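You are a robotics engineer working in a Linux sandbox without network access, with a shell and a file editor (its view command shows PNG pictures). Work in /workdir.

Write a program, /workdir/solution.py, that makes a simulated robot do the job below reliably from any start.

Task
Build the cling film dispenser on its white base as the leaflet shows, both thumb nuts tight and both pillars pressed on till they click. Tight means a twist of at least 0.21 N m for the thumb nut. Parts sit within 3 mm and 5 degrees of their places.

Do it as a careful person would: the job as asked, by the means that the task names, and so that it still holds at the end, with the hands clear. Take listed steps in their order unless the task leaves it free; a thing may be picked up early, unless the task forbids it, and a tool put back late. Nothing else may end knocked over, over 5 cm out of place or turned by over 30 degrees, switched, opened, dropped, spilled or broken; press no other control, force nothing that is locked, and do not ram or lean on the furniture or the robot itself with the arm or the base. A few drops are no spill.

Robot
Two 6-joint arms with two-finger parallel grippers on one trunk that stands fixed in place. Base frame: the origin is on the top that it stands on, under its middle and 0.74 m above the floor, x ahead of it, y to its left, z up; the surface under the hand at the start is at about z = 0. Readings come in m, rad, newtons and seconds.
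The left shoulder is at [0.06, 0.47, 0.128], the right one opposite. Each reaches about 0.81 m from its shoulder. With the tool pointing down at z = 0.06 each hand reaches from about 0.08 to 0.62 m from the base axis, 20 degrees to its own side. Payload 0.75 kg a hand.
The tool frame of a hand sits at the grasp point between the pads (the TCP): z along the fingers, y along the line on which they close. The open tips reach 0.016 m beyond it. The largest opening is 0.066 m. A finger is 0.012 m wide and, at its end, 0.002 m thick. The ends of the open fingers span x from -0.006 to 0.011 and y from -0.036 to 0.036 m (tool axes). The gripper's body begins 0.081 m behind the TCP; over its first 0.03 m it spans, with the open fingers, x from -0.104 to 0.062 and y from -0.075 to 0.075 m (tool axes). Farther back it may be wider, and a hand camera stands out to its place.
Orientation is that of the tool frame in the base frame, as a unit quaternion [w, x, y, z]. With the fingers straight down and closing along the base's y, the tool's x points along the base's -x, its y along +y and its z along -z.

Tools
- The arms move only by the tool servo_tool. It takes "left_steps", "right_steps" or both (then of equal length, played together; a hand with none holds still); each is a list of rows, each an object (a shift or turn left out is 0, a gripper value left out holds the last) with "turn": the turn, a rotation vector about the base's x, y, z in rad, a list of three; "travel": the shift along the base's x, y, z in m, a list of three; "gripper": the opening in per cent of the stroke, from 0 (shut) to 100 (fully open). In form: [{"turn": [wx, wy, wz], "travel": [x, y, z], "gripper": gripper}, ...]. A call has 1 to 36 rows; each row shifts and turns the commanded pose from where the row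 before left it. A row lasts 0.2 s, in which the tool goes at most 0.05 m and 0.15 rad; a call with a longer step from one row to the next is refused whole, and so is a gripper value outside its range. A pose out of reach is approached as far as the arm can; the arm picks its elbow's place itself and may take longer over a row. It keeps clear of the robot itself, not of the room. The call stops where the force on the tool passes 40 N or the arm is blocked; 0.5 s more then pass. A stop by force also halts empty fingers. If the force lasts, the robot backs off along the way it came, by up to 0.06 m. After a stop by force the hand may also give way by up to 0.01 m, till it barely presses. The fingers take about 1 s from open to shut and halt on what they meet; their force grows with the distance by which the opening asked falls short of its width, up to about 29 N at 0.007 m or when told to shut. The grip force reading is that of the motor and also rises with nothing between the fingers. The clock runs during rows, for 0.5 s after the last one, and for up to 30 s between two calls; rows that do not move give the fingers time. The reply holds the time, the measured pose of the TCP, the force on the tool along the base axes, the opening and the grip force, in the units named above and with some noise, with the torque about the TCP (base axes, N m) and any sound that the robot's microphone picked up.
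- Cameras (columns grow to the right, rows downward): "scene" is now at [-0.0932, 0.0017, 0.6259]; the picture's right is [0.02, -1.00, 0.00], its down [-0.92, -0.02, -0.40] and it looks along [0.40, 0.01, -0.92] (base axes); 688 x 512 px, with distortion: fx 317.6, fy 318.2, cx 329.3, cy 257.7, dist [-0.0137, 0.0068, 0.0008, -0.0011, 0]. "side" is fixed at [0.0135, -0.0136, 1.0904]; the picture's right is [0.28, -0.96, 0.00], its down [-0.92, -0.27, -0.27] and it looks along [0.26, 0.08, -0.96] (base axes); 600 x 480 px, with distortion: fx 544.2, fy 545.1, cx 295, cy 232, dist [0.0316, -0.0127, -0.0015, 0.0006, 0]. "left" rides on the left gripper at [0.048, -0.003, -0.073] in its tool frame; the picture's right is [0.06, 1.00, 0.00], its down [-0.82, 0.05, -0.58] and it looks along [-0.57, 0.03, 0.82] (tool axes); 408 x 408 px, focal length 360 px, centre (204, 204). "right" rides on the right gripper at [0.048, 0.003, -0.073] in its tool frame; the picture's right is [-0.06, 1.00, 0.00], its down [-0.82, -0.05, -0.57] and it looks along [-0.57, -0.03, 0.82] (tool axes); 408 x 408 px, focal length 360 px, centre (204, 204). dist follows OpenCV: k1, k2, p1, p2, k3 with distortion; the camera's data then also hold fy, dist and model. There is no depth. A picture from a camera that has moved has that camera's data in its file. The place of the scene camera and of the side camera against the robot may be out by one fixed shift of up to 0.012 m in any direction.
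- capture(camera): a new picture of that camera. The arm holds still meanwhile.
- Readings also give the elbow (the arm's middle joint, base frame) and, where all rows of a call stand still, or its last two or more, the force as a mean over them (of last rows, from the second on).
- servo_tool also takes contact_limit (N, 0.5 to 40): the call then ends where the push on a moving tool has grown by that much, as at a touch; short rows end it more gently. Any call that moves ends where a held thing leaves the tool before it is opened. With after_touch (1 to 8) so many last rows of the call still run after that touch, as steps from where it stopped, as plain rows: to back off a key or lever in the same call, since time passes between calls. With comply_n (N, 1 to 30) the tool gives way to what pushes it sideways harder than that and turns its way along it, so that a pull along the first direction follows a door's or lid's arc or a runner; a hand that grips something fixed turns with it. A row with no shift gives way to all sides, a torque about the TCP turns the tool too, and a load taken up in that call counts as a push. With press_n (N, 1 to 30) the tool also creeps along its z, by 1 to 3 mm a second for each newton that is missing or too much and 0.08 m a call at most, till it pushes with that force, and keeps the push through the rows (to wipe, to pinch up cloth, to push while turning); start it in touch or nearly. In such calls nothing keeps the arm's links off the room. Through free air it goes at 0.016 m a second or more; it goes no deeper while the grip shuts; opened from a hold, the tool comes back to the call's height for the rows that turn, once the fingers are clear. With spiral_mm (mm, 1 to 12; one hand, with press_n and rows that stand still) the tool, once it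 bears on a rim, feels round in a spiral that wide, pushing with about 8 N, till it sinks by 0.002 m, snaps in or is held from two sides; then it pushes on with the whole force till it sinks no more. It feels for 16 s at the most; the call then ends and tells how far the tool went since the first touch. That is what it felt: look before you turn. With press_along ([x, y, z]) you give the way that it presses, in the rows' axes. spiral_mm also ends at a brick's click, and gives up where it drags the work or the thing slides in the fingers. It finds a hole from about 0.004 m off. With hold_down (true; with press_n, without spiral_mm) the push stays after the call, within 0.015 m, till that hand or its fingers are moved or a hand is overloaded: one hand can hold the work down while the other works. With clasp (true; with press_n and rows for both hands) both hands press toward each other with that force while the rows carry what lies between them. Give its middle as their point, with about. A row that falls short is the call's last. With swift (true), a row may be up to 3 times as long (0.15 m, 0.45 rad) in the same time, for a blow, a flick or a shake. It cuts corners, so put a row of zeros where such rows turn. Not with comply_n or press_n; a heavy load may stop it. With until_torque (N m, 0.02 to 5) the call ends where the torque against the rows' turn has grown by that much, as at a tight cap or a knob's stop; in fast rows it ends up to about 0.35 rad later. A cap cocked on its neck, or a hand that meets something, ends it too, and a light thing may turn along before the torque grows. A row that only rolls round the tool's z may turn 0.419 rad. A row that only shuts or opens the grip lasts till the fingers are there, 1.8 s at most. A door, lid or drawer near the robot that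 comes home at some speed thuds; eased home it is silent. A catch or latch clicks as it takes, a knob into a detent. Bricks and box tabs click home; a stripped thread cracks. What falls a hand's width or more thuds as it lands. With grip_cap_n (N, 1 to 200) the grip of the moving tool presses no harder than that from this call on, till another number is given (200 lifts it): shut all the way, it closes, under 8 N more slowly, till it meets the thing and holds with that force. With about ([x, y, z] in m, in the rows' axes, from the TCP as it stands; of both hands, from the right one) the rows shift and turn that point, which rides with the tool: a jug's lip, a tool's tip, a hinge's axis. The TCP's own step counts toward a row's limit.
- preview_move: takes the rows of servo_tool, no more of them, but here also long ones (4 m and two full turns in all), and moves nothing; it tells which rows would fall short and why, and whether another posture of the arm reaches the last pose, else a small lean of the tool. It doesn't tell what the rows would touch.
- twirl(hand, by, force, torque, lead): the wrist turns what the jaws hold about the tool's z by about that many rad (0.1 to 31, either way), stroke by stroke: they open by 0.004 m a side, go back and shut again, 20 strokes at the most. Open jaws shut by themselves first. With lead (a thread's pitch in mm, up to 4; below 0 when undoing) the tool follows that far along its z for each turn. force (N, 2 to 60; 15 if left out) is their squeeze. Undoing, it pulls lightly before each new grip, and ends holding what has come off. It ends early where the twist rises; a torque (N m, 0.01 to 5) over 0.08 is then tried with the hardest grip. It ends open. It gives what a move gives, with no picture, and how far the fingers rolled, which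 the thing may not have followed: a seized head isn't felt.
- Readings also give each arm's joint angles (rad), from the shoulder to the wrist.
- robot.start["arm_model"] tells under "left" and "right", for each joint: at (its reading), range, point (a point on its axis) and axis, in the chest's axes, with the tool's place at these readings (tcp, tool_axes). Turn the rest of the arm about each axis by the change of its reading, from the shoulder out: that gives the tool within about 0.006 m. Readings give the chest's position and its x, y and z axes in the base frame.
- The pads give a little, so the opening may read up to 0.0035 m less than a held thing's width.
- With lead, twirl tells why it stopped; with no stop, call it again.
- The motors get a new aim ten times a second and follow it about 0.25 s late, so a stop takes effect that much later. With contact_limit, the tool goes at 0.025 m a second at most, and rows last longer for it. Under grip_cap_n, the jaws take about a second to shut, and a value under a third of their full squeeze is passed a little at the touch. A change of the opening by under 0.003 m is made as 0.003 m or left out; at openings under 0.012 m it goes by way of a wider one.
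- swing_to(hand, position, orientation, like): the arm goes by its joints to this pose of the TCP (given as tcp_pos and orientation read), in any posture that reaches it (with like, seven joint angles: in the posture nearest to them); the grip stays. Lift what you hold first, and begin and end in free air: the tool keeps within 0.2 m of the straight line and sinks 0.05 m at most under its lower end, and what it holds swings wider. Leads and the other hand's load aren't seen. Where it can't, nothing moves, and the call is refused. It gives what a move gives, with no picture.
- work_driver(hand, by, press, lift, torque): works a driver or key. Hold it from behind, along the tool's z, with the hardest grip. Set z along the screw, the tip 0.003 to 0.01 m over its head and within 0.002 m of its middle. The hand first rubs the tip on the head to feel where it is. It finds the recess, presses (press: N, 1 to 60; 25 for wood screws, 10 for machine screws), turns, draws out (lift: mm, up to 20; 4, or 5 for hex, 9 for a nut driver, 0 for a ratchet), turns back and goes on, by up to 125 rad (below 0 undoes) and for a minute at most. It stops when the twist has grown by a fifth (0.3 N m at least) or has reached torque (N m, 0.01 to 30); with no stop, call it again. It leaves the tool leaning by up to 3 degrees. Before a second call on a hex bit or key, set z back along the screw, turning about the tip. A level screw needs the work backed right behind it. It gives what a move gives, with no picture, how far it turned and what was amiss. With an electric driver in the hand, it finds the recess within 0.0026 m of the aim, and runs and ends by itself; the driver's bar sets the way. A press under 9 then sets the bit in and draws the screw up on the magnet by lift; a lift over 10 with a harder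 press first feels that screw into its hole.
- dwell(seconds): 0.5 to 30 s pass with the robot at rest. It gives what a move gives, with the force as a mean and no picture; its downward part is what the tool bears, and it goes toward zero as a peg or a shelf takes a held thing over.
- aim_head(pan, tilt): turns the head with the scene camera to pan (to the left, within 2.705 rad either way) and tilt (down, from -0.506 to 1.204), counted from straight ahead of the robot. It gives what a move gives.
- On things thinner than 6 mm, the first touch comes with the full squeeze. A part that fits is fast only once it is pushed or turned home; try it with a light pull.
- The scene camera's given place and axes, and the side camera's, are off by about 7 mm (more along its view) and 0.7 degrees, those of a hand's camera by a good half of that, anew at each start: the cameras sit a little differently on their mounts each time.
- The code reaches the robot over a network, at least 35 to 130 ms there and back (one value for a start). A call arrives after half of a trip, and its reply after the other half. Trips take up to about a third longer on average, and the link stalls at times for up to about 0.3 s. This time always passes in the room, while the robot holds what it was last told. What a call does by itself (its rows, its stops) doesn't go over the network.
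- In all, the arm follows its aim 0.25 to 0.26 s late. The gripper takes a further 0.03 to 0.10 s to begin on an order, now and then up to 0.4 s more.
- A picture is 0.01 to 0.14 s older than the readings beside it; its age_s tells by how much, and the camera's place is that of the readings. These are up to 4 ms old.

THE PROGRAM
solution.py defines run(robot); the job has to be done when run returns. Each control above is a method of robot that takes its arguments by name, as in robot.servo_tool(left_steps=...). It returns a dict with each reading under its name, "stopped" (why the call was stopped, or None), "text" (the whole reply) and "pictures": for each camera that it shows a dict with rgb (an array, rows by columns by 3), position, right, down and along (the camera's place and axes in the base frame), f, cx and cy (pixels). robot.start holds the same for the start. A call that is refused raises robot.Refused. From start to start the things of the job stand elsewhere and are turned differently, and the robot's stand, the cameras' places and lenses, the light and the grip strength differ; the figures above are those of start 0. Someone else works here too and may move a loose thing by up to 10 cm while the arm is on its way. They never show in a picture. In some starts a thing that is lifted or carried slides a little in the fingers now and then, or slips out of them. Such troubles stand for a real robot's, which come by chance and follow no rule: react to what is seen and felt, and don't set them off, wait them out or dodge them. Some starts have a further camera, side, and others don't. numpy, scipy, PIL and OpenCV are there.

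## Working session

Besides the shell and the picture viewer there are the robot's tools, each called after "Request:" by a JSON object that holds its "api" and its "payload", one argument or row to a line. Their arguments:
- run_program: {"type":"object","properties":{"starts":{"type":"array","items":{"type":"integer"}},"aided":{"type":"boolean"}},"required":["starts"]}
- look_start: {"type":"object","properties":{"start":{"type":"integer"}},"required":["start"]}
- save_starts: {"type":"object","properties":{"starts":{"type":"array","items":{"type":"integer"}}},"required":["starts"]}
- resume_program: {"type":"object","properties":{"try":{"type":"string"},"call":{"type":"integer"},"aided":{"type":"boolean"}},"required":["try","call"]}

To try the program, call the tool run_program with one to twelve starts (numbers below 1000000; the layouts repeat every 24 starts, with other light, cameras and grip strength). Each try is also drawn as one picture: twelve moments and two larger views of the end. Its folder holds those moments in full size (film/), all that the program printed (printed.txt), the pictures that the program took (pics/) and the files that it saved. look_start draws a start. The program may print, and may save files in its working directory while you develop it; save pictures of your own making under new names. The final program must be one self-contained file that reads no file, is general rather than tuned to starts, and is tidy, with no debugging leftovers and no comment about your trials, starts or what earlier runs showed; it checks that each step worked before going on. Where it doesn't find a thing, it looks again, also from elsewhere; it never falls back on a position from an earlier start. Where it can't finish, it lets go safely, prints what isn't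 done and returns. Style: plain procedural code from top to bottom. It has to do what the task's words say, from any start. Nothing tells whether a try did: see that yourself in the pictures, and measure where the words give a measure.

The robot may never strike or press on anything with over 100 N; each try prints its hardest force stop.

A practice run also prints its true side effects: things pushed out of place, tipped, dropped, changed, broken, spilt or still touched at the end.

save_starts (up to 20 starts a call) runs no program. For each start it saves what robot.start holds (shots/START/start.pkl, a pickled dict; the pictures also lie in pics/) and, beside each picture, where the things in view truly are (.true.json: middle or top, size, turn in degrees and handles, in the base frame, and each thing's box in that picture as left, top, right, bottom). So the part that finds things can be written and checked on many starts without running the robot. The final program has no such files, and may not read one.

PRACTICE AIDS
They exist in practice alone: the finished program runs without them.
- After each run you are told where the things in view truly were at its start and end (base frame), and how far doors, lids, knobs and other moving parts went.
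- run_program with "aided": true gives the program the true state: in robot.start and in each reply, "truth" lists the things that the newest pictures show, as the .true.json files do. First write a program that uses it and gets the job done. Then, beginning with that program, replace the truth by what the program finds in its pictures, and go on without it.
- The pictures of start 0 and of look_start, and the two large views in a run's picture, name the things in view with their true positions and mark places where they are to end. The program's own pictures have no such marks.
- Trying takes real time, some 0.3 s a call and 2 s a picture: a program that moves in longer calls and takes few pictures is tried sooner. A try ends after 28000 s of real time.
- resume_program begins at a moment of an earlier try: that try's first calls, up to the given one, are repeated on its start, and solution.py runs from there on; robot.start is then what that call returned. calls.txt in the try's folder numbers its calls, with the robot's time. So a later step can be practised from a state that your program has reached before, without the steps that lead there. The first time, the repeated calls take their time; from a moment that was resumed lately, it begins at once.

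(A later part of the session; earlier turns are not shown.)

```bash
cd /workdir && sed -n 318,455p runs/016_start4/trace.txt | grep -v "^   >> [0-9]* servo_tool \['stops so far: [0-9]*, the hardest at [0-9]* N'\]" | cut -c1-260
```

```text
   fit_held rod 0.4 0.94 [ 0.35 -0.04  0.89] [-0.04  0.18 -0.19] w 12.0
   fit_held rod 4.0 0.96 [ 2.38 -0.04  0.67] [-0.02 -0.39 -0.16] w 12.0
  base left 0.00 [0. 0. 0.] [0. 0. 0.]
   lower 16.6 [ 0.62 -0.62 17.64] [-0.1  -0.2   0.04]
   lower 11.7 [-0.27 -0.2   9.91] [ 0.05  0.16 -0.2 ]
   lower 6.8 [ 0.33 -0.45  8.31] [-0.04 -0.06 -0.05]
   lower 1.9 [ 0.02 -0.31  1.71] [-0.23 -0.18 -0.13]
   lower -3.0 [ 0.67 -0.86 -0.52] [-0.34 -0.3  -0.06]
   fit_held rod 0.4 0.96 [0.22 0.02 0.25] [0.02 0.33 0.11] w 12.0
   fit_held rod 4.0 0.96 [ 3.01  0.   -0.51] [ 0.03 -0.2   0.13] w 12.0
  at bottom True [ 0.73 -0.72 -0.8 ] [-0.01 -0.3  -0.17]
  level 0.99 loose 0.99 [ 1.09  0.38 -0.83]
  seated rod 0.99 [ 1.07 -0.04 -0.05] [-0.04  0.   -0.25] sd [ 0.05  1.51  0.9  17.49 34.8   1.64]
Done: far rod
survey rod(201,422,75;0.0) fil(438,359,75;0.2)
carry left rod cost 4.2  lean 0.0 q [ 0.28 -0.18  2.54 -0.02  1.14 -1.51] [ 1.1   0.47  1.4  -0.2   1.21 -0.37] 659
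  locate rod 1.00 [ 1.44 -3.27  0.04] [-0.03  0.01  0.18] sd [0.16 0.54 0.34]
   >> 661 servo_tool ["left hand out of reach, approached as far as the arm can: row 15 (row 15: the arm would meet the robot's body; short by 0.005 m and 0.0 rad)"]
  locate rod 1.00 [ 0.72 -0.1   0.08] [0.05 0.02 0.01] sd [0.13 0.41 0.3 ]
   >> 663 servo_tool ["left hand out of reach, approached as far as the arm can: row 1 (row 1: the arm would meet the robot's body; short by 0.004 m and 0.017 rad)"]
   >> 670 servo_tool ['stops so far: 1, the hardest at 48 N', 'stopped in row 3 (left hand): the force on the tool passed its limit at 48 N (the readings are from after the stop); the commanded pose is now the measured one']
STOPPED stopped in row 3 (left hand): the force on the tool passed its limit at 48 N (the readings are from after the stop); the commanded pose is now the measured one
CARRY FAILED   671
   >> 671 servo_tool ['stops so far: 2, the hardest at 52 N', 'stopped in row 2 (left hand): the force on the tool passed its limit at 52 N (the readings are from after the stop); the commanded pose is now the measured one']
STOPPED stopped in row 2 (left hand): the force on the tool passed its limit at 52 N (the readings are from after the stop); the commanded pose is now the measured one
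NOT BUILT  674
survey rod(197,426,75;0.1) fil(435,360,75;0.2)
carry left rod cost 4.7  lean 0.0 q [ 0.27 -0.2   2.56 -0.03  1.14  1.63] [ 1.1   0.47  1.4  -0.2   1.21 -0.37] 675
  locate rod 0.95 [ 1.63 -3.88 -0.02] [-0.05  0.02  0.01] sd [0.16 0.53 0.34]
   >> 677 servo_tool ["left hand out of reach, approached as far as the arm can: row 15 (row 15: the arm would meet the robot's body; short by 0.011 m and 0.0 rad)", 'stops so far: 2, the hardest at 52 N']
  locate rod 0.94 [0.1  0.   0.09] [ 0.04 -0.01 -0.06] sd [0.12 0.41 0.3 ]
   >> 679 servo_tool ["left hand out of reach, approached as far as the arm can: row 1 (row 1: the arm would meet the robot's body; short by 0.005 m and 0.035 rad)", 'stops so far: 2, the hardest at 52 N']
CARRY FAILED   697
NOT BUILT  700
survey rod(191,424,75;0.1) fil(430,361,75;0.2)
carry left rod cost 6.4  lean 10.0 q [ 0.46 -0.19  2.57 -0.15  1.15  1.85] [ 1.06  0.37  1.57 -0.11  0.98 -0.44] 701
  locate rod 0.95 [ 2.36 -0.05 -0.03] [-0.03  0.02  0.13] sd [0.16 0.53 0.34]
   >> 703 servo_tool ["left hand out of reach, approached as far as the arm can: row 16 (row 16: the arm would meet the robot's body; short by 0.007 m and 0.0 rad)", 'stops so far: 2, the hardest at 52 N']
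  locate rod 0.94 [0.33 0.   0.1 ] [ 0.12 -0.03  0.07] sd [0.12 0.43 0.3 ]
   >> 705 servo_tool ["left hand out of reach, approached as far as the arm can: row 1 (row 1: the arm would meet the robot's body; short by 0.004 m and 0.017 rad)", 'stops so far: 2, the hardest at 52 N']
   >> 713 servo_tool ["left hand out of reach, approached as far as the arm can: row 1 (row 1: the arm would meet the robot's body; short by 0.005 m and 0.017 rad)", 'stops so far: 2, the hardest at 52 N']
   >> 714 servo_tool ["left hand out of reach, approached as far as the arm can: row 1 (row 1: the arm would meet the robot's body; short by 0.009 m and 0.035 rad)", 'stops so far: 2, the hardest at 52 N']
   >> 715 servo_tool ["left hand out of reach, approached as far as the arm can: row 1 (row 1: the arm would meet the robot's body; short by 0.011 m and 0.035 rad)", 'stops so far: 2, the hardest at 52 N']
   >> 716 servo_tool ["left hand out of reach, approached as far as the arm can: row 1 (row 1: the arm would meet the robot's body; short by 0.01 m and 0.035 rad)", 'stops so far: 2, the hardest at 52 N']
   >> 717 servo_tool ["left hand out of reach, approached as far as the arm can: row 1 (row 1: the arm would meet the robot's body; short by 0.011 m and 0.035 rad)", 'stops so far: 2, the hardest at 52 N']
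   >> 718 servo_tool ["left hand out of reach, approached as far as the arm can: row 1 (row 1: the arm would meet the robot's body; short by 0.01 m and 0.035 rad)", 'stops so far: 2, the hardest at 52 N']
   >> 719 servo_tool ["left hand out of reach, approached as far as the arm can: row 1 (row 1: the arm would meet the robot's body; short by 0.01 m and 0.035 rad)", 'stops so far: 2, the hardest at 52 N']
   >> 720 servo_tool ["left hand out of reach, approached as far as the arm can: row 1 (row 1: the arm would meet the robot's body; short by 0.01 m and 0.035 rad)", 'stops so far: 2, the hardest at 52 N']
   >> 721 servo_tool ["left hand out of reach, approached as far as the arm can: row 1 (row 1: the arm would meet the robot's body; short by 0.011 m and 0.035 rad)", 'stops so far: 2, the hardest at 52 N']
   >> 722 servo_tool ["left hand out of reach, approached as far as the arm can: row 1 (row 1: the arm would meet the robot's body; short by 0.011 m and 0.035 rad)", 'stops so far: 2, the hardest at 52 N']
CARRY FAILED   723
   >> 723 servo_tool ["left hand out of reach, approached as far as the arm can: row 3 (row 3: the arm would meet the robot's body; short by 0.007 m and 0.0 rad)", 'stops so far: 2, the hardest at 52 N']
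   >> 725 servo_tool ['stops so far: 3, the hardest at 52 N', 'stopped in row 3 (left hand): the force on the tool passed its limit at 43 N (the readings are from after the stop); the commanded pose is now the measured one']
STOPPED stopped in row 3 (left hand): the force on the tool passed its limit at 43 N (the readings are from after the stop); the commanded pose is now the measured one
NOT BUILT  726
survey rod(188,430,75;0.4) fil(426,363,75;0.2)
carry left rod cost 7.1  lean 10.0 q [ 0.08 -0.21  2.58  0.09  1.15 -1.74] [ 1.06  0.37  1.57 -0.11  0.98 -0.44] 727
   >> 727 servo_tool ["left hand out of reach, approached as far as the arm can: row 1 (row 1: the arm would meet the robot's body; short by 0.014 m and 0.0 rad)", 'stops so far: 4, the hardest at 52 N', 'stopped in row 2 (left hand): the force on the tool pas
STOPPED stopped in row 2 (left hand): the force on the tool passed its limit at 51 N (the readings are from after the stop); the commanded pose is now the measured one
CARRY FAILED   728
   >> 728 servo_tool ["left hand out of reach, approached as far as the arm can: row 2 (row 2: the arm would meet the robot's body; short by 0.029 m and 0.017 rad)", 'stops so far: 5, the hardest at 52 N', 'stopped in row 2 (left hand): the force on the tool p
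STOPPED stopped in row 2 (left hand): the force on the tool passed its limit at 48 N (the readings are from after the stop); the commanded pose is now the measured one
   >> 730 servo_tool ["left hand out of reach, approached as far as the arm can: row 1 (row 1: the arm would meet the robot's body; short by 0.01 m and 0.0 rad)", 'stops so far: 6, the hardest at 62 N', 'stopped in row 2 (left hand): the force on the tool pass
STOPPED stopped in row 2 (left hand): the force on the tool passed its limit at 62 N (the readings are from after the stop); the commanded pose is now the measured one
NOT BUILT  731
survey rod(191,428,75;0.5) fil(429,363,74;0.2)
carry left rod cost 6.9  lean 0.0 q [ 0.26 -0.22  2.58 -0.03  1.14 -1.51] [ 1.1   0.47  1.4  -0.2   1.21 -0.37] 732
   >> 732 servo_tool ["left hand out of reach, approached as far as the arm can: row 1 (row 1: the arm would meet the robot's body; short by 0.014 m and 0.0 rad)", 'stops so far: 7, the hardest at 62 N', 'stopped in row 2 (left hand): the force on the tool pas
STOPPED stopped in row 2 (left hand): the force on the tool passed its limit at 51 N (the readings are from after the stop); the commanded pose is now the measured one
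CARRY FAILED   733
   >> 733 servo_tool ["left hand out of reach, approached as far as the arm can: row 2 (row 2: the arm would meet the robot's body; short by 0.03 m and 0.017 rad)", 'stops so far: 8, the hardest at 62 N', 'stopped in row 2 (left hand): the force on the tool pa
STOPPED stopped in row 2 (left hand): the force on the tool passed its limit at 52 N (the readings are from after the stop); the commanded pose is now the measured one
   >> 735 servo_tool ["left hand out of reach, approached as far as the arm can: row 1 (row 1: the arm would meet the robot's body; short by 0.014 m and 0.0 rad)", 'stops so far: 9, the hardest at 62 N', 'stopped in row 2 (left hand): the force on the tool pas
STOPPED stopped in row 2 (left hand): the force on the tool passed its limit at 54 N (the readings are from after the stop); the commanded pose is now the measured one
NOT BUILT  736
   >> 737 aim_head ['stops so far: 9, the hardest at 62 N']
   >> 739 aim_head ['stops so far: 9, the hardest at 62 N']
   >> 741 aim_head ['stops so far: 9, the hardest at 62 N']
survey fil(431,361,75;0.2)
NO PLAN
   >> 743 aim_head ['stops so far: 9, the hardest at 62 N']
survey rod(195,427,74;0.5) fil(432,362,74;0.2)
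carry left rod cost 6.4  lean 0.0 q [ 0.27 -0.2   2.57 -0.03  1.14  1.62] [ 1.1   0.47  1.4  -0.2   1.21 -0.37] 745
   >> 745 servo_tool ["left hand out of reach, approached as far as the arm can: row 1 (row 1: the arm would meet the robot's body; short by 0.017 m and 0.0 rad)", 'stops so far: 10, the hardest at 62 N', 'stopped in row 2 (left hand): the force on the tool pa
STOPPED stopped in row 2 (left hand): the force on the tool passed its limit at 52 N (the readings are from after the stop); the commanded pose is now the measured one
CARRY FAILED   746
   >> 746 servo_tool ["left hand out of reach, approached as far as the arm can: row 2 (row 2: the arm would meet the robot's body; short by 0.031 m and 0.017 rad)", 'stops so far: 11, the hardest at 62 N', 'stopped in row 2 (left hand): the force on the tool 
STOPPED stopped in row 2 (left hand): the force on the tool passed its limit at 55 N (the readings are from after the stop); the commanded pose is now the measured one
   >> 748 servo_tool ["left hand out of reach, approached as far as the arm can: row 1 (row 1: the arm would meet the robot's body; short by 0.016 m and 0.0 rad)", 'stops so far: 12, the hardest at 62 N', 'stopped in row 2 (left hand): the force on the tool pa
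STOPPED stopped in row 2 (left hand): the force on the tool passed its limit at 51 N (the readings are from after the stop); the commanded pose is now the measured one
NOT BUILT  749
survey rod(195,427,74;0.5) fil(432,362,74;0.2)
carry left rod cost 7.0  lean 0.0 q [ 0.27 -0.36  2.66 -0.03  1.03 -1.53] [ 1.1   0.47  1.4  -0.2   1.21 -0.37] 750
   >> 750 servo_tool ["left hand out of reach, approached as far as the arm can: row 1 (row 1: the arm would meet the robot's body; short by 0.018 m and 0.0 rad)", 'stops so far: 13, the hardest at 62 N', 'stopped in row 2 (left hand): the force on the tool pa
STOPPED stopped in row 2 (left hand): the force on the tool passed its limit at 54 N (the readings are from after the stop); the commanded pose is now the measured one
CARRY FAILED   751
   >> 751 servo_tool ["left hand out of reach, approached as far as the arm can: row 1 (row 1: the arm would meet the robot's body; short by 0.004 m and 0.0 rad)", 'stops so far: 14, the hardest at 62 N', 'stopped in row 2 (left hand): the force on the tool pa
STOPPED stopped in row 2 (left hand): the force on the tool passed its limit at 48 N (the readings are from after the stop); the commanded pose is now the measured one
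   >> 753 servo_tool ["left hand out of reach, approached as far as the arm can: row 1 (row 1: the arm would meet the robot's body; short by 0.015 m and 0.0 rad)", 'stops so far: 15, the hardest at 62 N', 'stopped in row 2 (left hand): the force on the tool pa
STOPPED stopped in row 2 (left hand): the force on the tool passed its limit at 53 N (the readings are from after the stop); the commanded pose is now the measured one
NOT BUILT  754
Not done: near rod, film roll
```

```bash
cd /workdir && cat src/a_geom.py src/b_shapes.py src/d_arm.py
```

```text
import cv2
import numpy as np
from scipy.spatial import ConvexHull
from scipy.spatial.transform import Rotation

MM = 0.001
DEG = np.pi / 180


# ---------------------------------------------------------------- poses

def rot(vector):
    return cv2.Rodrigues(np.asarray(vector, float))[0]


def rotvec(matrix):
    return Rotation.from_matrix(matrix).as_rotvec()


def pose(position=(0, 0, 0), axes=np.eye(3)):
    T = np.eye(4)
    T[:3, :3], T[:3, 3] = axes, position
    return T


def flat(x, y, z=0.0, yaw=0.0):
    return pose((x, y, z), rot((0, 0, yaw)))


def inv(T):
    return pose(-T[:3, :3].T @ T[:3, 3], T[:3, :3].T)


def apply(T, points):
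    return np.asarray(points, float) @ T[:3, :3].T + T[:3, 3]


def nudged(T, step):
    """T shifted by step[:3] and turned about its own origin by step[3:], in the outer axes."""
    return pose(T[:3, 3] + step[:3], rot(step[3:]) @ T[:3, :3])


def gap(goal, T):
    return np.r_[goal[:3, 3] - T[:3, 3], rotvec(goal[:3, :3] @ T[:3, :3].T)]


def raised(T, height):
    return pose(T[:3, 3] + (0, 0, height), T[:3, :3])


def yaw_of(T):
    return np.arctan2(T[1, 0], T[0, 0])


def wrap(angle):
    return (angle + np.pi) % (2 * np.pi) - np.pi


def norm(vector):
    return float(np.linalg.norm(vector))


# ---------------------------------------------------------------- shapes
# A shape is a list of pieces: convex solids, and rims (closed lines drawn on a face).

def solid(points, colour):
    points = np.asarray(points, float) * MM
    planes = np.unique(np.round(ConvexHull(points).equations, 6), axis=0)
    return {'points': points, 'planes': planes, 'colour': colour}


def rim(points, colour):
    return {'points': np.asarray(points, float) * MM, 'planes': None, 'colour': colour}


def block(xs, ys, zs):
    return [(x, y, z) for x in xs for y in ys for z in zs]


def turned(profile, x=0.0, y=0.0, sides=24):
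    """Points of an upright round body from (radius, height) pairs."""
    angles = np.arange(sides) * 2 * np.pi / sides
    return np.array([(x + r * np.cos(a), y + r * np.sin(a), z) for r, z in profile for a in angles])


def lying(profile, sides=24):
    """The same with its axis along x."""
    return turned(profile, sides=sides)[:, [2, 0, 1]]


def moved(shape, T):
    pieces = []
    for piece in shape:
        planes = None if piece['planes'] is None else piece['planes'] @ inv(T)
        pieces.append({'points': apply(T, piece['points']), 'planes': planes, 'colour': piece['colour']})
    return pieces


# The base's frame: middle of its top face, x away from the robot, y to the left. Sizes in mm.
STUD, PEG, WALL_Y = (56.5, 138.0), (-67.1, 68.0), 90.0
SLOTS = {'roller': 21.1, 'rod': 53.1}


def base_shape():
    shape = [solid(block((-123.5, 123.5), (-164, 164), (-10.3, 0)), 'pale'),
             rim(turned([(31.05, 0)], PEG[0], sides=48), 'line')]
    for s in (-1, 1):
        for x, y in ((110.5, 60.15), (-107.5, 148.1)):
            shape.append(solid(turned([(5.7, 0), (5.7, 0.8), (3.4, 2)], x, s * y), 'grey'))
        for x in (STUD[0] - 45, STUD[0] + 45):
            shape.append(solid(turned([(2.9, 0), (2.9, 8.4), (1.5, 11)], x, s * STUD[1]), 'grey'))
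        shape.append(solid(turned([(3.9, 0), (3.9, 20.4), (3.1, 21.2)], STUD[0], s * STUD[1]), 'grey'))
        shape.append(solid(turned([(4.9, 0), (4.9, 11.3), (3.5, 13.7)], PEG[0], s * PEG[1]), 'grey'))
    return shape


def bracket_shape():
    """Origin under the middle of the wall, x along the wall, y toward the foot."""
    wall = (-2.9, 3)
    shape = [solid(block((-60, 60), (-2.9, 62.8), (0, 5.4)), 'green'), solid(block((-65.6, 65.6), wall, (0, 63)), 'green')]
    cuts = [-65.6, -57.9, -48.3, -25.9, -16.3, 16.3, 25.9, 48.3, 57.9, 65.6]
    for a, b in zip(cuts[::2], cuts[1::2]):
        shape.append(solid(block((a, b), wall, (58, 73.4)) + block((a + 2, b - 2), wall, (76.9,)), 'green'))
    return shape + [rim(turned([(r, 5.4)], x, 45), 'bore') for x, r in ((-45, 3.7), (0, 4.75), (45, 3.7))]


def ring_shape():
    """Origin in the middle of the underside, x through the ears."""
    shape = []
    for k in range(24):
        angles = (k + np.array([-0.05, 0.5, 1.05])) * np.pi / 12
        shape.append(solid([(r * np.cos(a), r * np.sin(a), z) for r in (40, 50) for a in angles for z in (0, 7.4)], 'green'))
    for s in (-1, 1):
        shape += [solid(block((45 * s, 81 * s), (-13, 13), (0, 7.4)), 'green'), rim(turned([(4.7, 7.4)], PEG[1] * s), 'bore')]
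    return shape


def nut_shape():
    ribs = [solid(turned([(2.4, 7.3), (2.4, 18.3)], x, y, 10), 'black') for x, y, _ in turned([(13, 0)], sides=8)]
    return [solid(turned([(14.45, 7), (14.45, 19)], sides=32), 'black'), rim(turned([(4.3, 19)]), 'hole')] + ribs


def finger_shape(width):
    tip = [(x, y, 16) for x in (-0.4, 9.5) for y in (0.1, 1.7)]
    root = [(20.1, 0.7, -41.1), (22.6, 25.7, -44), (-21.3, 5.9, -44), (-21.3, 25.7, -44)]
    return [solid([(x, s * (y + width / 2 / MM), z) for x, y, z in tip + root], 'dark') for s in (-1, 1)]


def fixtures_shape():
    """The feet of the two arms and of the camera pole, in the robot's frame."""
    shape = [solid(turned([(52, 0), (52, 25)], sides=12), 'dark')]
    for y in (-470, 470):
        shape += [solid(turned([(radius, 0), (radius, top)], 60, y, 12), 'dark') for radius, top in ((108, 20), (70, 160))]
    return shape


SHAPES = {
    'base': base_shape(),
    'robot': fixtures_shape(),
    'bracket': bracket_shape(),
    'ring': ring_shape(),
    'nut': nut_shape(),
    'pillar': [solid(turned([(9.93, 0), (9.93, 45)]), 'orange'), solid(turned([(4, 44), (4, 55), (2.2, 58)]), 'orange')],
    'rod': [solid(lying([(6.4, -87.2), (6.4, 87.2)]), 'red')],
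    'roller': [solid(lying([(12, -82), (12, 82)]), 'white')]
    + [solid(lying([(14, 82 * s), (17, 85.3 * s), (17, 87 * s)]), 'white') for s in (-1, 1)],
    'film': [solid(lying([(29.75, -76), (29.75, 76)], 48), 'white')],
    'pole': [solid(turned([(34, 0), (34, 400)], sides=12), 'dark')],
    'leaflet': [solid(block((0, 4), (-210, 210), (0,)) + block((130, 134), (-210, 210), (265,)), 'pale')],
}



# ---------------------------------------------------------------- arm model

JOINTS = [0, 1, 3, 4, 5, 6]
SAG = np.array([0, 1.9, 1.5, 14, 6, 0]) * 1e-3
FRICTION = np.array([3.0, 5.2, 8.0, 3.0, 3.0, 3.2]) * 1e-3
LOAD_FRICTION = np.array([0, 0.9, 0, 0, 0, 0]) * 1e-3
STIFFNESS = np.array([250, 265, 212, 70, 70, 9])
# What calibration estimates: the arm's foot (6), the zeros of the last five joints, the camera's seat (6).
ERROR_SIGMA = np.array([15, 15, 2, 3, 3, 30, 7, 7, 45, 45, 70, 0.6, 0.6, 1.0, 3, 3, 3]) * 1e-3
FULL_OPENING, HAND_LENGTH, EASY_REACH, CRUISE = 0.066, 0.2, 0.572, 0.19


def make_arm(robot, side):
    start = robot.start
    model = start['arm_model'][side]
    axes = np.array(model['axis'])[JOINTS]
    u, _, v = np.linalg.svd(np.array(model['tool_axes']).T)
    tcp = pose(np.add(model['tcp'], start['chest position']), u @ v)
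    arm = {'robot': robot, 'side': side, 'at': np.array(model['at'])[JOINTS], 'tool': tcp,
           'axes': axes / np.linalg.norm(axes, axis=1)[:, None], 'range': np.array(model['range'])[JOINTS],
           'points': np.array(model['point'])[JOINTS] + start['chest position'],
           'seat': inv(tcp) @ stated_pose(start['pictures'][side]), 'sightings': [],
           'hand': np.sign(axes[0, 2]), 'trim': np.zeros(6), 'width': start[side + '_width'], 'held': None, 'clicked': False, 'shunned': []}
    arm['q'], arm['aim'] = arm['at'], tcp
    set_errors(arm, np.zeros(ERROR_SIGMA.size))
    return arm


def set_errors(arm, errors):
    shoulder = pose(arm['points'][1])
    arm['errors'], arm['zeros'] = errors, np.r_[0, errors[6:11]]
    arm['foot'] = nudged(shoulder, errors[:6]) @ inv(shoulder)
    arm['camera'] = nudged(arm['seat'], errors[11:])


def chain(arm, q):
    """The tool's pose as the readings give it, its Jacobian, and gravity's torque on each joint."""
    T, axes, points = np.eye(4), np.zeros((6, 3)), np.zeros((6, 3))
    for j in range(6):
        axes[j], points[j] = T[:3, :3] @ arm['axes'][j], apply(T, arm['points'][j])
        R = rot(arm['axes'][j] * (q[j] - arm['at'][j]))
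        T = T @ pose(arm['points'][j] - R @ arm['points'][j], R)
    T = T @ arm['tool']
    masses = np.triu(np.tile([0.0, 0.9, 0.9, 0.4, 0.8, 0.0], (6, 1)))
    centres = np.vstack([points[0], (points[1] + points[2]) / 2, points[3:], points[5]])
    levers = masses @ centres - masses.sum(1)[:, None] * points
    load = 9.81 * (levers[:, 0] * axes[:, 1] - levers[:, 1] * axes[:, 0])
    return T, np.vstack([np.cross(axes, T[:3, 3] - points).T, axes.T]), load


def tool(arm, q=None):
    """Where the tool truly is, now or at these joint readings."""
    return arm['foot'] @ chain(arm, (arm['q'] if q is None else q) + arm['zeros'])[0]


def jacobian(arm, point):
    """How the joints shift and turn this point of the tool."""
    T, J, _ = chain(arm, arm['q'])
    J[:3] += np.cross(J[3:].T, T[:3, :3] @ point).T
    return J


def wrist_offset(arm, T):
    return apply(T, (0, 0, -HAND_LENGTH)) - apply(arm['foot'], arm['points'][1])


def solve(arm, goal, q=None):
    """Joint readings that put the tool at the goal, near q or in the usual posture; None if there are none."""
    if q is None:
        x, y, _ = wrist_offset(arm, goal)
        azimuth = np.arctan2(y, x)
        roll = wrap(azimuth - np.arctan2(-goal[1, 0], -goal[0, 0]))
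        q = np.array([arm['hand'] * azimuth, 0.3, 1.4, 0, 1.5, arm['hand'] * roll])
    goal = inv(arm['foot']) @ goal
    for _ in range(30):
        T, J, _ = chain(arm, q + arm['zeros'])
        miss = gap(goal, T)
        if np.abs(miss).max() < 2e-5:
            return q if ((q > arm['range'][:, 0] + 0.05) & (q < arm['range'][:, 1] - 0.05)).all() else None
        step = np.linalg.solve(J.T @ J + 1e-7 * np.eye(6), J.T @ miss)
        q = q + step / max(1.0, np.abs(step).max() / 0.4)
    return None


def read(arm, reply):
    """Takes over a reply's readings; the tool's position sharpens the coarse joint angles."""
    side = arm['side']
    q = np.array(reply[side + '_joint angles'])[JOINTS]
    T, J, _ = chain(arm, q)
    A = np.vstack([np.eye(6) / 0.35e-3, J[:3] / 0.08e-3])
    b = np.r_[np.zeros(6), (reply[side + '_tcp_pos'] - T[:3, 3]) / 0.08e-3]
    arm['q'], arm['width'] = q + np.linalg.lstsq(A, b, rcond=None)[0], reply[side + '_width']
    arm['reply'] = reply
    arm['clicked'] |= any(line.startswith('heard') and ('snap' in line or 'click' in line) for line in reply['text'].splitlines())
    return reply


def pointing(position, yaw=0.0, lean=(0, 0, 0)):
    """The tool pointing down with its camera looking toward yaw, then leaned by a rotation vector."""
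    return pose(position, rot(lean) @ rot((0, 0, yaw)) @ np.diag([-1.0, 1.0, -1.0]))


# ---------------------------------------------------------------- motion

def aim_for(arm, q, way):
    """The pose to command so that the soft joints get to q, each moving the given way (-1, 0 or 1)."""
    load = chain(arm, q)[2]
    return nudged(chain(arm, q - SAG * load + way * (FRICTION + LOAD_FRICTION * np.abs(load)))[0], arm['trim'])


def play(arm, aims, opening=None, **options):
    """Commands these poses, one row each; false if the arm was stopped or the rows were refused."""
    robot, poses = arm['robot'], [arm['aim']]
    for aim in aims:
        last, step = poses[-1], gap(aim, poses[-1])
        parts = int(max(norm(step[:3]) / 0.045, norm(step[3:]) / 0.14)) + 1
        poses += [nudged(last, step * (part + 1) / parts) for part in range(parts)]
    rows = [{'travel': list(step[:3]), 'turn': list(step[3:])} for step in map(gap, poses[1:], poses)]
    if opening is not None:
        rows[0]['gripper'] = float(np.clip(100 * opening / FULL_OPENING, 0, 100))
    for first in range(0, len(rows), 36):
        try:
            reply = read(arm, robot.servo_tool(**{arm['side'] + '_steps': rows[first:first + 36]}, **options))
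        except robot.Refused:
            print('REFUSED', traceback.format_exc())  # DEV
            return False
        if reply['stopped']:
            print('STOPPED', reply['stopped'])  # DEV
            arm['aim'] = chain(arm, arm['q'])[0]
            return False
        arm['aim'] = poses[min(first + 36, len(rows))]
    return True


def follow(arm, path, opening=None, learn=0.6, wait=False):
    """Runs along a path of joint angles, then slackens the joints so that they stay put."""
    steps = np.diff([arm['q'], *path], axis=0)
    ways = np.sign(steps) * (np.abs(steps) > 2e-4)
    aims = [aim_for(arm, q, way) for q, way in zip(path, ways)]
    done = play(arm, aims[:wait] * 2 + aims + aims[-1:] + [aim_for(arm, path[-1], 0)], opening)
    LOG.append(('follow', arm['side'], path[-1] - steps.sum(0), path[-1], arm['q'], ways[-1], arm['trim'].copy(), learn, len(steps)))  # DEV
    if done:
        short = chain(arm, arm['q'])[1] @ ((path[-1] - arm['q']) * np.abs(ways[-1]))
        arm['trim'] += learn * np.clip(short, -0.015, 0.015)
    return done


def line(arm, q, goal, speed, end=None):
    """Joint angles along a straight line from q to the goal, with a soft start and stop; None if out of reach."""
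    end = solve(arm, goal, q) if end is None else end
    if end is None:
        return None
    start, path = tool(arm, q), []
    step = gap(goal, start)
    rows = int(max(norm(step[:3]) / (0.2 * speed), np.abs(end - q).max() / 0.12) * 1.4) + 2
    ramp = 1 - np.cos(np.pi * np.arange(1, rows + 1) / (rows + 0.6))
    for share in ramp / ramp[-1]:
        between = q + share * (end - q)
        T = nudged(start, step * share)
        if np.abs(end - q).max() > 0.8:
            T[:3, :3] = tool(arm, between)[:3, :3]
        exact = solve(arm, T, between)
        path.append(between if exact is None else exact)
    return path


def move(arm, goal, speed=0.08, opening=None, learn=0.5):
    path = line(arm, arm['q'], goal, speed)
    return path is not None and follow(arm, path, opening, learn)


def aloft(arm, T, tucked=False):
    """The pose at cruising height, drawn into easy reach; tucked, also away from the leaflet and the pole."""
    T = raised(T, max(0.0, CRUISE - T[2, 3]))
    if tucked:
        T[0, 3] = np.clip(T[0, 3], 0.2, 0.39)
    wrist = wrist_offset(arm, T)
    T[:2, 3] -= wrist[:2] * max(0.0, 1 - np.sqrt(EASY_REACH ** 2 - wrist[2] ** 2) / norm(wrist[:2]))
    return T


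def travel(arm, goal, opening=None):
    """Goes up, across at cruising height, and down to the goal."""
    here, q, path = tool(arm), arm['q'], []
    step = gap(goal, here)
    if norm(step[:2]) < 0.035 and norm(step[3:]) < 0.25:
        return move(arm, goal, opening=opening)
    legs = [aloft(arm, here), aloft(arm, here, True), aloft(arm, goal, True), aloft(arm, goal), goal]
    for number, leg in enumerate(legs):
        if number == 4 or np.abs(gap(leg, tool(arm, q))).max() > 0.012:
            part = line(arm, q, leg, 0.18, solve(arm, leg) if number == 2 else None)
            if part is None:
                return False
            path, q = path + part, part[-1]
    return follow(arm, path, opening)


def settle(arm, goal, side=0.5 * MM, height=1.5 * MM, angle=0.6 * DEG, point=(0, 0, 0), tries=10):
    """Pulses single joints till a point of the tool is that near its goal."""
    tolerance, urge = np.array([side, side, height, angle, angle, angle]), np.zeros(6)
    for attempt in range(tries + 1):
        miss = gap(goal @ pose(point), tool(arm) @ pose(point)) / tolerance
        if max(norm(miss[:2]), abs(miss[2]), norm(miss[3:])) < 1 + attempt / tries:
            LOG.append(('settle', arm['side'], attempt, miss * tolerance))  # DEV
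            return True
        J = jacobian(arm, point) / tolerance[:, None]
        scatter = np.linalg.norm(J, axis=0) * np.array([0.6, 1.5, 2.5, 2.5, 2.5, 2.5]) * 1e-3
        options = []
        for used in np.array(list(np.ndindex(*[2] * 6)))[1:]:
            A = J * used
            step = np.linalg.solve(A.T @ A + 400 * np.eye(6), A.T @ miss)
            options.append((norm(miss - J @ step) ** 2 + 0.5 * norm(scatter * used) ** 2, tuple(step)))
        step, before = np.array(min(options)[1]), arm['q']
        pulse = aim_for(arm, before + step, np.sign(step) * (1 + urge))
        if not play(arm, [pulse, pulse, aim_for(arm, before + step, 0)]):
            return False
        short = (before + step - arm['q']) * np.abs(np.sign(step))
        stuck = np.abs(arm['q'] - before) < 0.3 * np.abs(step)
        urge = np.clip(urge + 0.3 * short * np.sign(step) / FRICTION + 0.1 * stuck, -0.6, 1.0)
        arm['trim'] += 0.3 * chain(arm, arm['q'])[1] @ np.clip(short, -0.02, 0.02)
    LOG.append(('settle', arm['side'], 99, miss * tolerance))  # DEV
    return False


def set_fingers(arm, opening):
    return play(arm, [arm['aim']] * 3, opening)


def rest_pose(arm):
    return pointing((0.3, arm['points'][1][1], 0.25))


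def park(arm):
    return travel(arm, rest_pose(arm))


def swing_aside(arm):
    """Goes by the joints to the rest pose; this also makes the commanded pose known."""
    robot, goal = arm['robot'], rest_pose(arm)
    x, y, z, w = Rotation.from_matrix(goal[:3, :3]).as_quat()
    try:
        read(arm, robot.swing_to(hand=arm['side'], position=list(goal[:3, 3]), orientation=[w, x, y, z]))
    except robot.Refused:
        return False
    arm['aim'] = goal
    return True
```

```bash
cd /workdir && cat src/g_plan.py src/h_work.py
```

```text
# ---------------------------------------------------------------- choosing grips

LYING = ('rod', 'roller', 'film')
THICKNESS = {'bracket': 6, 'nut': 29, 'pillar': 20, 'ring': 26, 'rod': 13, 'roller': 24, 'film': 60}
# Where the pads may meet each thing (mm) and at what cost; the dear ones are for a thing that lies on the bare table.
PAD_POINTS = {'bracket': {(0, 0, 66): 0}, 'nut': {(0, 0, 15): 0}, 'pillar': {(0, 0, 30): 0},
              'ring': {(-64, 0, 5): 0, (64, 0, 5): 3, (-64, 0, 12): 20, (64, 0, 12): 23},
              'rod': {(0, 0, 0): 0, (-25, 0, 0): 3, (0, 0, 5): 20}, 'roller': {(0, 0, 0): 0}, 'film': {(0, 0, -2): 0}}
# The leans of the hand (degrees) that leave each thing in the camera's view.
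LEANS = {'bracket': (0, -10, 10, -20, 20, -28, 28), 'nut': (0, -12, 12, -24, 24), 'pillar': (0, -12, 12, -24, 24),
         'ring': (-8, 8, -16, 16, -24, 24), 'rod': (0, -10, -20, -28), 'roller': (0, -10, -20, -28), 'film': (0, -10, -20, -28)}
POLE_DISTANCE = 0.11


def grips(kind):
    """Ways to hold a thing: the tool's pose in the thing's frame, and the cost of that hold."""
    return [(pointing(np.array(point) * MM, yaw, (0, lean * DEG, 0)) @ inv(PADS), cost)
            for point, cost in PAD_POINTS[kind].items()
            for yaw in ((0, np.pi) if kind == 'bracket' else (0,)) for lean in LEANS[kind]]


def symmetries(kind):
    """Turns that leave a thing looking the same."""
    if kind in LYING:
        return [flat(0, 0, 0, yaw) @ pose(axes=rot((roll * DEG, 0, 0))) for yaw in (0, np.pi) for roll in (0, -10, 10, -20, 20)]
    return [flat(0, 0, 0, yaw * DEG) for yaw in range(0, 360, {'bracket': 360, 'ring': 180}.get(kind, 15))]


def upright(thing):
    """The thing's pose with any turn about a lying thing's own axis taken out."""
    T = thing['T']
    if thing['kind'] in LYING:
        return flat(*T[:3, 3], yaw_of(T)) @ pose(axes=rot((0, -np.arcsin(T[2, 0]), 0)))
    return T


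def hand_points(opening):
    """Points on the fingers, the camera and the gripper's body, in the tool's frame."""
    points = []
    for finger in finger_shape(opening):
        tip, root = finger['points'][:4], finger['points'][[6, 7, 4, 5]]
        points += [tip + share * (root - tip) for share in np.linspace(0, 1, 13)]
        points += [(tip + share * (root - tip)).mean(0)[None] for share in np.linspace(0, 1, 13)]
    points.append(np.array(block(np.linspace(-104, 62, 15), np.linspace(-75, 75, 13), (-78, -125))) * MM)
    points.append(np.array(block((30, 48, 66), (-22, -7, 7, 22), (-58,))) * MM)
    points.append(np.array(block((-24, 0, 24), np.linspace(-opening / MM / 2 - 28, opening / MM / 2 + 28, 9), (-60,))) * MM)
    return np.vstack(points)


def clearance(points, obstacles):
    least = 3 * points[:, 2].min()
    low, high = points.min(0) - 0.02, points.max(0) + 0.02
    for piece in obstacles:
        if piece['planes'] is not None and (piece['points'].max(0) > low).all() and (piece['points'].min(0) < high).all():
            least = min(least, (points @ piece['planes'][:, :3].T + piece['planes'][:, 3]).max(1).min())
    return least


def awkwardness(arm, T, points, obstacles):
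    """How bad a pose is for the tool that comes down on it; infinite if it won't do."""
    wrist = wrist_offset(arm, raised(T, 0.035))
    stretch, links = norm(wrist), arm['points'][1][:2] + np.linspace(0, 1, 20)[:, None] * wrist[:2]
    q = solve(arm, T) if stretch < 0.592 and np.linalg.norm(links, axis=1).min() > POLE_DISTANCE else None
    if q is None or abs(q[5]) > 2.85:
        return np.inf
    room = min(clearance(apply(raised(T, height), points), obstacles) for height in (0, 0.02, 0.06))
    if room < 0.5 * MM:
        return np.inf
    tilt = np.arccos(min(1.0, -T[2, 2]))
    column = np.linalg.norm(apply(T, points)[:, :2] - links[0], axis=1).min()
    return ((tilt / 0.3) ** 2 + (max(0.0, stretch - 0.55) / 0.02) ** 2 + 0.15 * q[5] ** 2
            + 6 * max(0.0, 1 - room / 0.012) ** 2 + (max(0.0, 0.12 - column) / 0.018) ** 2
            + 1.5 * sum(norm(gap(T, failed) / (1, 1, 1, 10, 10, 10)) < 0.015 for failed in arm['shunned']))


def open_for(kind, spare):
    return min(FULL_OPENING, (THICKNESS[kind] + 2 * spare) * MM)


def best_turn(arm, kind, T, grip, spare, obstacles):
    """The best of a thing's equal poses for this grip, and its cost."""
    points = hand_points(open_for(kind, spare))
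    options = [(awkwardness(arm, T @ turn @ grip, points, obstacles), T @ turn) for turn in symmetries(kind)]
    return min(options, key=lambda entry: entry[0])


def plan_carry(cell, arm, thing, goal):
    """The easiest way for this arm to take a thing to the goal."""
    kind, obstacles = thing['kind'], around(cell, thing) + SHAPES['pole']
    plan = {'cost': np.inf}
    for grip, cost in grips(kind):
        putting, end = best_turn(arm, kind, goal, grip, 2.5, obstacles)
        if cost + putting < plan['cost']:
            taking, start = best_turn(arm, kind, upright(thing), grip, 6, obstacles)
            if cost + putting + taking < plan['cost']:
                plan = {'cost': cost + putting + taking, 'arm': arm, 'thing': thing, 'grip': grip,
                        'start': start, 'end': end, 'relay': False}
    return plan


def is_free(cell, thing, T):
    """Whether the thing has room to stand there."""
    points = np.vstack([piece['points'] for piece in SHAPES[thing['kind']]])
    low, high = points.min(0), points.max(0)
    footprint = block(np.linspace(low[0], high[0], 12), np.linspace(low[1], high[1], 8), (9 * MM, 15 * MM))
    return clearance(apply(T, footprint), around(cell, thing)) > 5 * MM


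def relay_spots(cell, kind):
    """Places on the base that both arms reach, the handiest first."""
    middle = -cell['base'][1, 3]
    if kind == 'bracket':
        spots = [(x, np.clip(middle, -0.09, 0.035)) for x in (0.02, -0.01)]
    else:
        spots = [(-0.1, np.clip(middle, -0.035, 0.035) if abs(middle) < 0.07 else np.sign(middle) * 0.105)]
        spots += [(x, np.clip(middle, -0.035, 0.035)) for x in (-0.1, -0.05, 0.0)]
    return [cell['base'] @ flat(*spot) for spot in spots]


def choose(cell, kind, seat):
    """The next carry: into the seat, or to a relay spot if no one arm does that well; None if there is none."""
    loose = [thing for thing in cell['things'] if thing['kind'] == kind and not thing.get('built')]
    begun = [thing for thing in loose if thing.get('seen') or over_base(cell, thing['T'])]

    def best(goals):
        plans = [plan_carry(cell, arm, thing, goal) for thing in begun or loose
                 for goal in goals(thing)[:1] for arm in cell['arms'].values()]
        return min(plans, key=lambda plan: plan['cost'] + 4 * plan.get('thing', {}).get('doubt', 0), default={'cost': np.inf})

    plan = best(lambda thing: [seat])
    if (plan['cost'] == np.inf or (plan['cost'] > 9 and not begun)) and kind in ('bracket', 'nut', 'pillar'):
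        relay = best(lambda thing: [spot for spot in relay_spots(cell, kind) if is_free(cell, thing, spot)])
        if relay['cost'] + 5 < plan['cost']:
            plan = dict(relay, relay=True)
    return plan if plan['cost'] < np.inf else None


# ---------------------------------------------------------------- taking and putting

# Heights over the seat, in mm: where a thing first touches, how far it is fed, and under which it counts as down.
DESCENT = {'bracket': (21.2, -3, 2), 'nut': (15.2, 8.5, 11), 'pillar': (13.7, -3, 5), 'ring': (13, -3, 2),
           'rod': (17.5, -3, 8), 'roller': (28, -3, 8), 'film': (10, -3, 2), 'relay': (0, -3, 2)}


def holding(arm):
    return arm['held'] is not None and -5.5 < arm['width'] / MM - THICKNESS[arm['held']['kind']] < 3


def rise(arm, height):
    """Goes straight up that far, or as far as the arm reaches."""
    for share in (1, 0.8, 0.6, 0.4):
        goal = raised(tool(arm), share * height)
        if norm(wrist_offset(arm, goal)) < 0.598:
            return move(arm, goal, 0.05)
    return False


def let_go(arm, spare=2.5):
    """Slackens the arm and opens the fingers a little."""
    thing, here = arm['held'], tool(arm)
    play(arm, [aim_for(arm, arm['q'], 0)] * 2)
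    set_fingers(arm, open_for(thing['kind'], spare))
    thing['T'], arm['held'] = here @ arm['grasp'], None


def withdraw(arm):
    rise(arm, 0.06)
    set_fingers(arm, FULL_OPENING)


def hover(arm, T):
    """Brings the open hand over this pose, or as near to there as it reaches."""
    above = raised(T, 0.05)
    wrist = wrist_offset(arm, above)
    above[:2, 3] -= 1.2 * wrist[:2] * max(0.0, 1 - 0.59 / norm(wrist))
    return travel(arm, above, FULL_OPENING)


def approach(cell, arm, thing, grip):
    """Measures the thing from right above its grip; a lying thing is first seen from nearer its end."""
    along = across = 8 * MM
    if thing['kind'] in LYING:
        if not hover(arm, upright(thing) @ pointing((0.03, 0, 0.05))) or not locate(cell, arm, thing, along, across):
            return False
        along, across = 0.5 * MM, 3 * MM
    for _ in range(3):
        before = thing['T'] @ grip
        if not hover(arm, before) or not locate(cell, arm, thing, along, across):
            return False
        if norm(gap(thing['T'] @ grip, before)[:3]) < 4 * MM:
            break
        along, across = min(along, 3 * MM), 3 * MM
    return True


def take(cell, arm, thing, grip):
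    """Finds the thing under the hand, grips it and lifts it; false if it isn't held then."""
    if not approach(cell, arm, thing, grip):
        cell['misses'].append(dict(thing))
        return False
    kind, goal = thing['kind'], thing['T'] @ grip
    if apply(goal, hand_points(open_for(kind, 6)))[:, 2].min() < -1 * MM:
        thing['seen'] = True
        return False
    top = max(piece['points'][:, 2].max() for piece in solids([thing]))
    move(arm, raised(goal, min(0.035, top + 0.021 - goal[2, 3])), opening=open_for(kind, 6))
    settle(arm, raised(goal, tool(arm)[2, 3] - goal[2, 3]), (0.7 if kind == 'film' else 1.2) * MM, 5 * MM, 1.2 * DEG, tries=4)
    if not move(arm, goal, 0.035, learn=0.3) or not settle(arm, goal, 0.8 * MM, 1.5 * MM, 1.0 * DEG):
        return False
    set_fingers(arm, (THICKNESS[kind] - 4.5) * MM if kind == 'film' else 0)
    slip = gap(inv(tool(arm)) @ goal @ PADS, PADS) * (1, 0, 1, 0, 1, 0)
    arm['held'], arm['grasp'] = thing, nudged(PADS, slip) @ inv(grip @ PADS)
    print('  gripped', kind, 'w %.1f' % (arm['width'] * 1000), gap(tool(arm), goal)[:3] * 1000, gap(tool(arm), goal)[3:] / DEG)  # DEV
    if not holding(arm):
        let_go(arm, 6)
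        return False
    note_grasp(cell, arm)
    return rise(arm, 0.045) and holding(arm)


def lower(arm, goal, start, end):
    """Feeds the held thing down in short stages, between two heights over its goal; gives the height where it rests."""
    for height in np.linspace(start, end, int((start - end) / (6 * MM)) + 2)[1:]:
        moved_on = move(arm, raised(goal, height), 0.016, learn=0)
        above = tool(arm)[2, 3] - goal[2, 3]
        print('   lower %.1f' % (height * 1000), gap(tool(arm), goal)[:3] * 1000, gap(tool(arm), goal)[3:] / DEG)  # DEV
        if not moved_on or above > height + 4 * MM:
            break
    return above


def line_up(cell, arm, seat, height, first_grasp):
    """Brings the held thing over its seat and measures both; false if it is lost, out of reach or has swung far."""
    for _ in range(3):
        before = seat @ inv(arm['grasp'])
        if norm(gap(arm['grasp'], first_grasp)[3:]) > 17 * DEG or not travel(arm, raised(before, height)) or not holding(arm):
            return False
        view = hand_view(arm)
        check_grasp(cell, arm, view)
        sight_base(cell, arm, view, solids(other for other in cell['things'] if other['kind'] != 'base'))
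        if norm(gap(seat @ inv(arm['grasp']), before) / (1, 1, 2, 10, 10, 10)) < 3 * MM:
            break
    return True


def put(cell, arm, seat, descent):
    """Lowers the held thing into its seat, lifting it and aiming anew where it catches; true once it is down."""
    entry, depth, slack = np.array(descent) * MM
    kind, first_grasp, arm['clicked'] = arm['held']['kind'], arm['grasp'], False
    for attempt in range(6):
        if not line_up(cell, arm, seat, entry + 10 * MM, first_grasp):
            return False
        offset = 1.1 * MM * (attempt > 1) * (kind != 'film') * rot((0, 0, attempt * np.pi / 2))[:, 0]
        goal = pose(offset) @ seat @ inv(arm['grasp'])
        settle(arm, raised(goal, entry + 4 * MM), height=2 * MM, point=arm['grasp'][:3, 3])
        down = lower(arm, goal, entry + 4 * MM, depth) < slack
        if kind == 'pillar' and arm['clicked']:
            return True
        if down and holding(arm):
            made_out = check_grasp(cell, arm, hand_view(arm))
            miss = gap(tool(arm) @ arm['grasp'], seat)
            print('  at bottom', made_out, miss[:3] * 1000, miss[3:] / DEG)  # DEV
            centred = kind not in LYING or abs(miss[:3] @ seat[:3, 0]) < 1.3 * MM
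            if (made_out and centred or attempt > 1) and miss[2] < slack + 2 * MM and norm(miss[3:5]) < 3.5 * DEG:
                return True
        move(arm, raised(goal, entry + 10 * MM), 0.03)
    return False


def put_back(arm, origin):
    """Frees a hand: what it still holds is set down with the tool at the pose where it was gripped."""
    if holding(arm):
        travel(arm, raised(origin, 0.045))
        settle(arm, raised(origin, 0.035), 1 * MM, 3 * MM, 1 * DEG, tries=4)
        lower(arm, origin, 0.035, -3 * MM)
    let_go(arm)


# ---------------------------------------------------------------- fastening

FINGERTIP, SPIGOT_GRIP, SPIGOT_OPENING = np.array([4.5, 0, 16]) * MM, 47.5 * MM, 26 * MM
NUT_GRIP, NUT_OPENING, STROKE, FULL_TWIST, LEAST_TWIST = 27.5 * MM, 35 * MM, 0.55, 0.42, 0.3


def press(cell, arm, pillar, seat):
    """Holds a pillar by its spigot, fingertips at its shoulder, and pushes ever harder; true once it has clicked."""
    grip = pointing((0, 0, SPIGOT_GRIP)) @ pose(-FINGERTIP)
    goal = best_turn(arm, 'pillar', seat, grip, 3, around(cell, pillar))[1] @ grip
    if not travel(arm, raised(goal, 0.025), SPIGOT_OPENING):
        return False
    settle(arm, raised(goal, 0.02), 1.0 * MM, 5 * MM, 1.0 * DEG, tries=4)
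    if not move(arm, goal, 0.035, learn=0.3):
        return False
    settle(arm, goal, 0.7 * MM, 1.2 * MM, 1.0 * DEG, FINGERTIP)
    set_fingers(arm, 0)
    start = tool(arm)  # DEV
    print('  spigot w %.1f' % (arm['width'] * 1000), gap(start, goal)[:3] * 1000)  # DEV
    arm['clicked'], q, bend = False, arm['q'], -jacobian(arm, FINGERTIP)[2] / STIFFNESS
    for force in range(4, 35, 3):
        if arm['clicked'] or not 4 * MM < arm['width'] < 10 * MM:
            break
        if not play(arm, [aim_for(arm, q + force * bend, np.clip(force * bend / FRICTION, -1, 1))] * 3):
            break
        print('   press', gap(tool(arm), start)[:3] * 1000, arm['reply'][arm['side'] + '_wrist_force'], force)  # DEV
    play(arm, [aim_for(arm, arm['q'], 0)] * 2)
    set_fingers(arm, SPIGOT_OPENING)
    return arm['clicked']


def roll_wrist(arm, q, start, end, **options):
    """Turns the last joint alone, from one angle to another."""
    way = np.eye(6)[5] * np.sign(end - start)
    angles = np.linspace(start, end, int(abs(end - start) / 0.13) + 2)[1:]
    return play(arm, [aim_for(arm, np.r_[q[:5], angle], way) for angle in angles], **options)


def load_nut(arm, q, last):
    """Turns on in small steps, as far as the stroke goes; true once the wrist has felt the full twist."""
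    angle, twists, step = arm['q'][5], [], 0.03 * arm['hand']
    while (last - angle) / step > -4:
        roll_wrist(arm, q, angle, angle + step)
        angle += step
        twists.append(arm['reply'][arm['side'] + '_moment'][2])
        print('   load %.3f' % (angle - arm['q'][5]), arm['reply'][arm['side'] + '_moment'], arm['width'])  # DEV
        if twists[-1] > FULL_TWIST or sum(twist > LEAST_TWIST for twist in twists) > 6:
            return True
    return False


def tighten(arm, seat):
    """Screws the nut in this seat down stroke by stroke; true once it is tight."""
    middle = pointing(seat[:3, 3] + (0, 0, NUT_GRIP), yaw_of(seat) - np.sign(arm['points'][1][1]) * np.pi / 2)
    q = solve(arm, middle)
    if q is None or not travel(arm, raised(middle, 0.03), NUT_OPENING + 6 * MM):
        return False
    settle(arm, raised(middle, 0.025), 1.0 * MM, 5 * MM, 1.0 * DEG, tries=4)
    if not move(arm, middle, 0.035, learn=0.3):
        return False
    first, last = q[5] - STROKE * arm['hand'], q[5] + STROKE * arm['hand']
    for stroke in range(50):
        path = [np.r_[arm['q'][:5], angle] for angle in np.linspace(arm['q'][5], first, 9)]
        follow(arm, path, NUT_OPENING, wait=True)
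        settle(arm, tool(arm, np.r_[q[:5], arm['q'][5]]), 0.8 * MM, 2 * MM, 1.0 * DEG, tries=4)
        set_fingers(arm, 0)
        if abs(arm['width'] / MM + 1 - THICKNESS['nut']) > 4:
            break
        here = arm['q']
        free = roll_wrist(arm, here, here[5], last, until_torque=0.12)
        print('   stroke', stroke, free, gap(tool(arm), middle)[:3] * 1000, '%.3f' % (last - arm['q'][5]), arm['reply'][arm['side'] + '_moment'], arm['width'])  # DEV
        if (not free or arm['reply'][arm['side'] + '_moment'][2] > 0.15) and load_nut(arm, here, last):
            play(arm, [aim_for(arm, arm['q'], 0)] * 2)
            set_fingers(arm, NUT_OPENING)
            move(arm, middle, learn=0)
            return True
    set_fingers(arm, NUT_OPENING)
    return False
```

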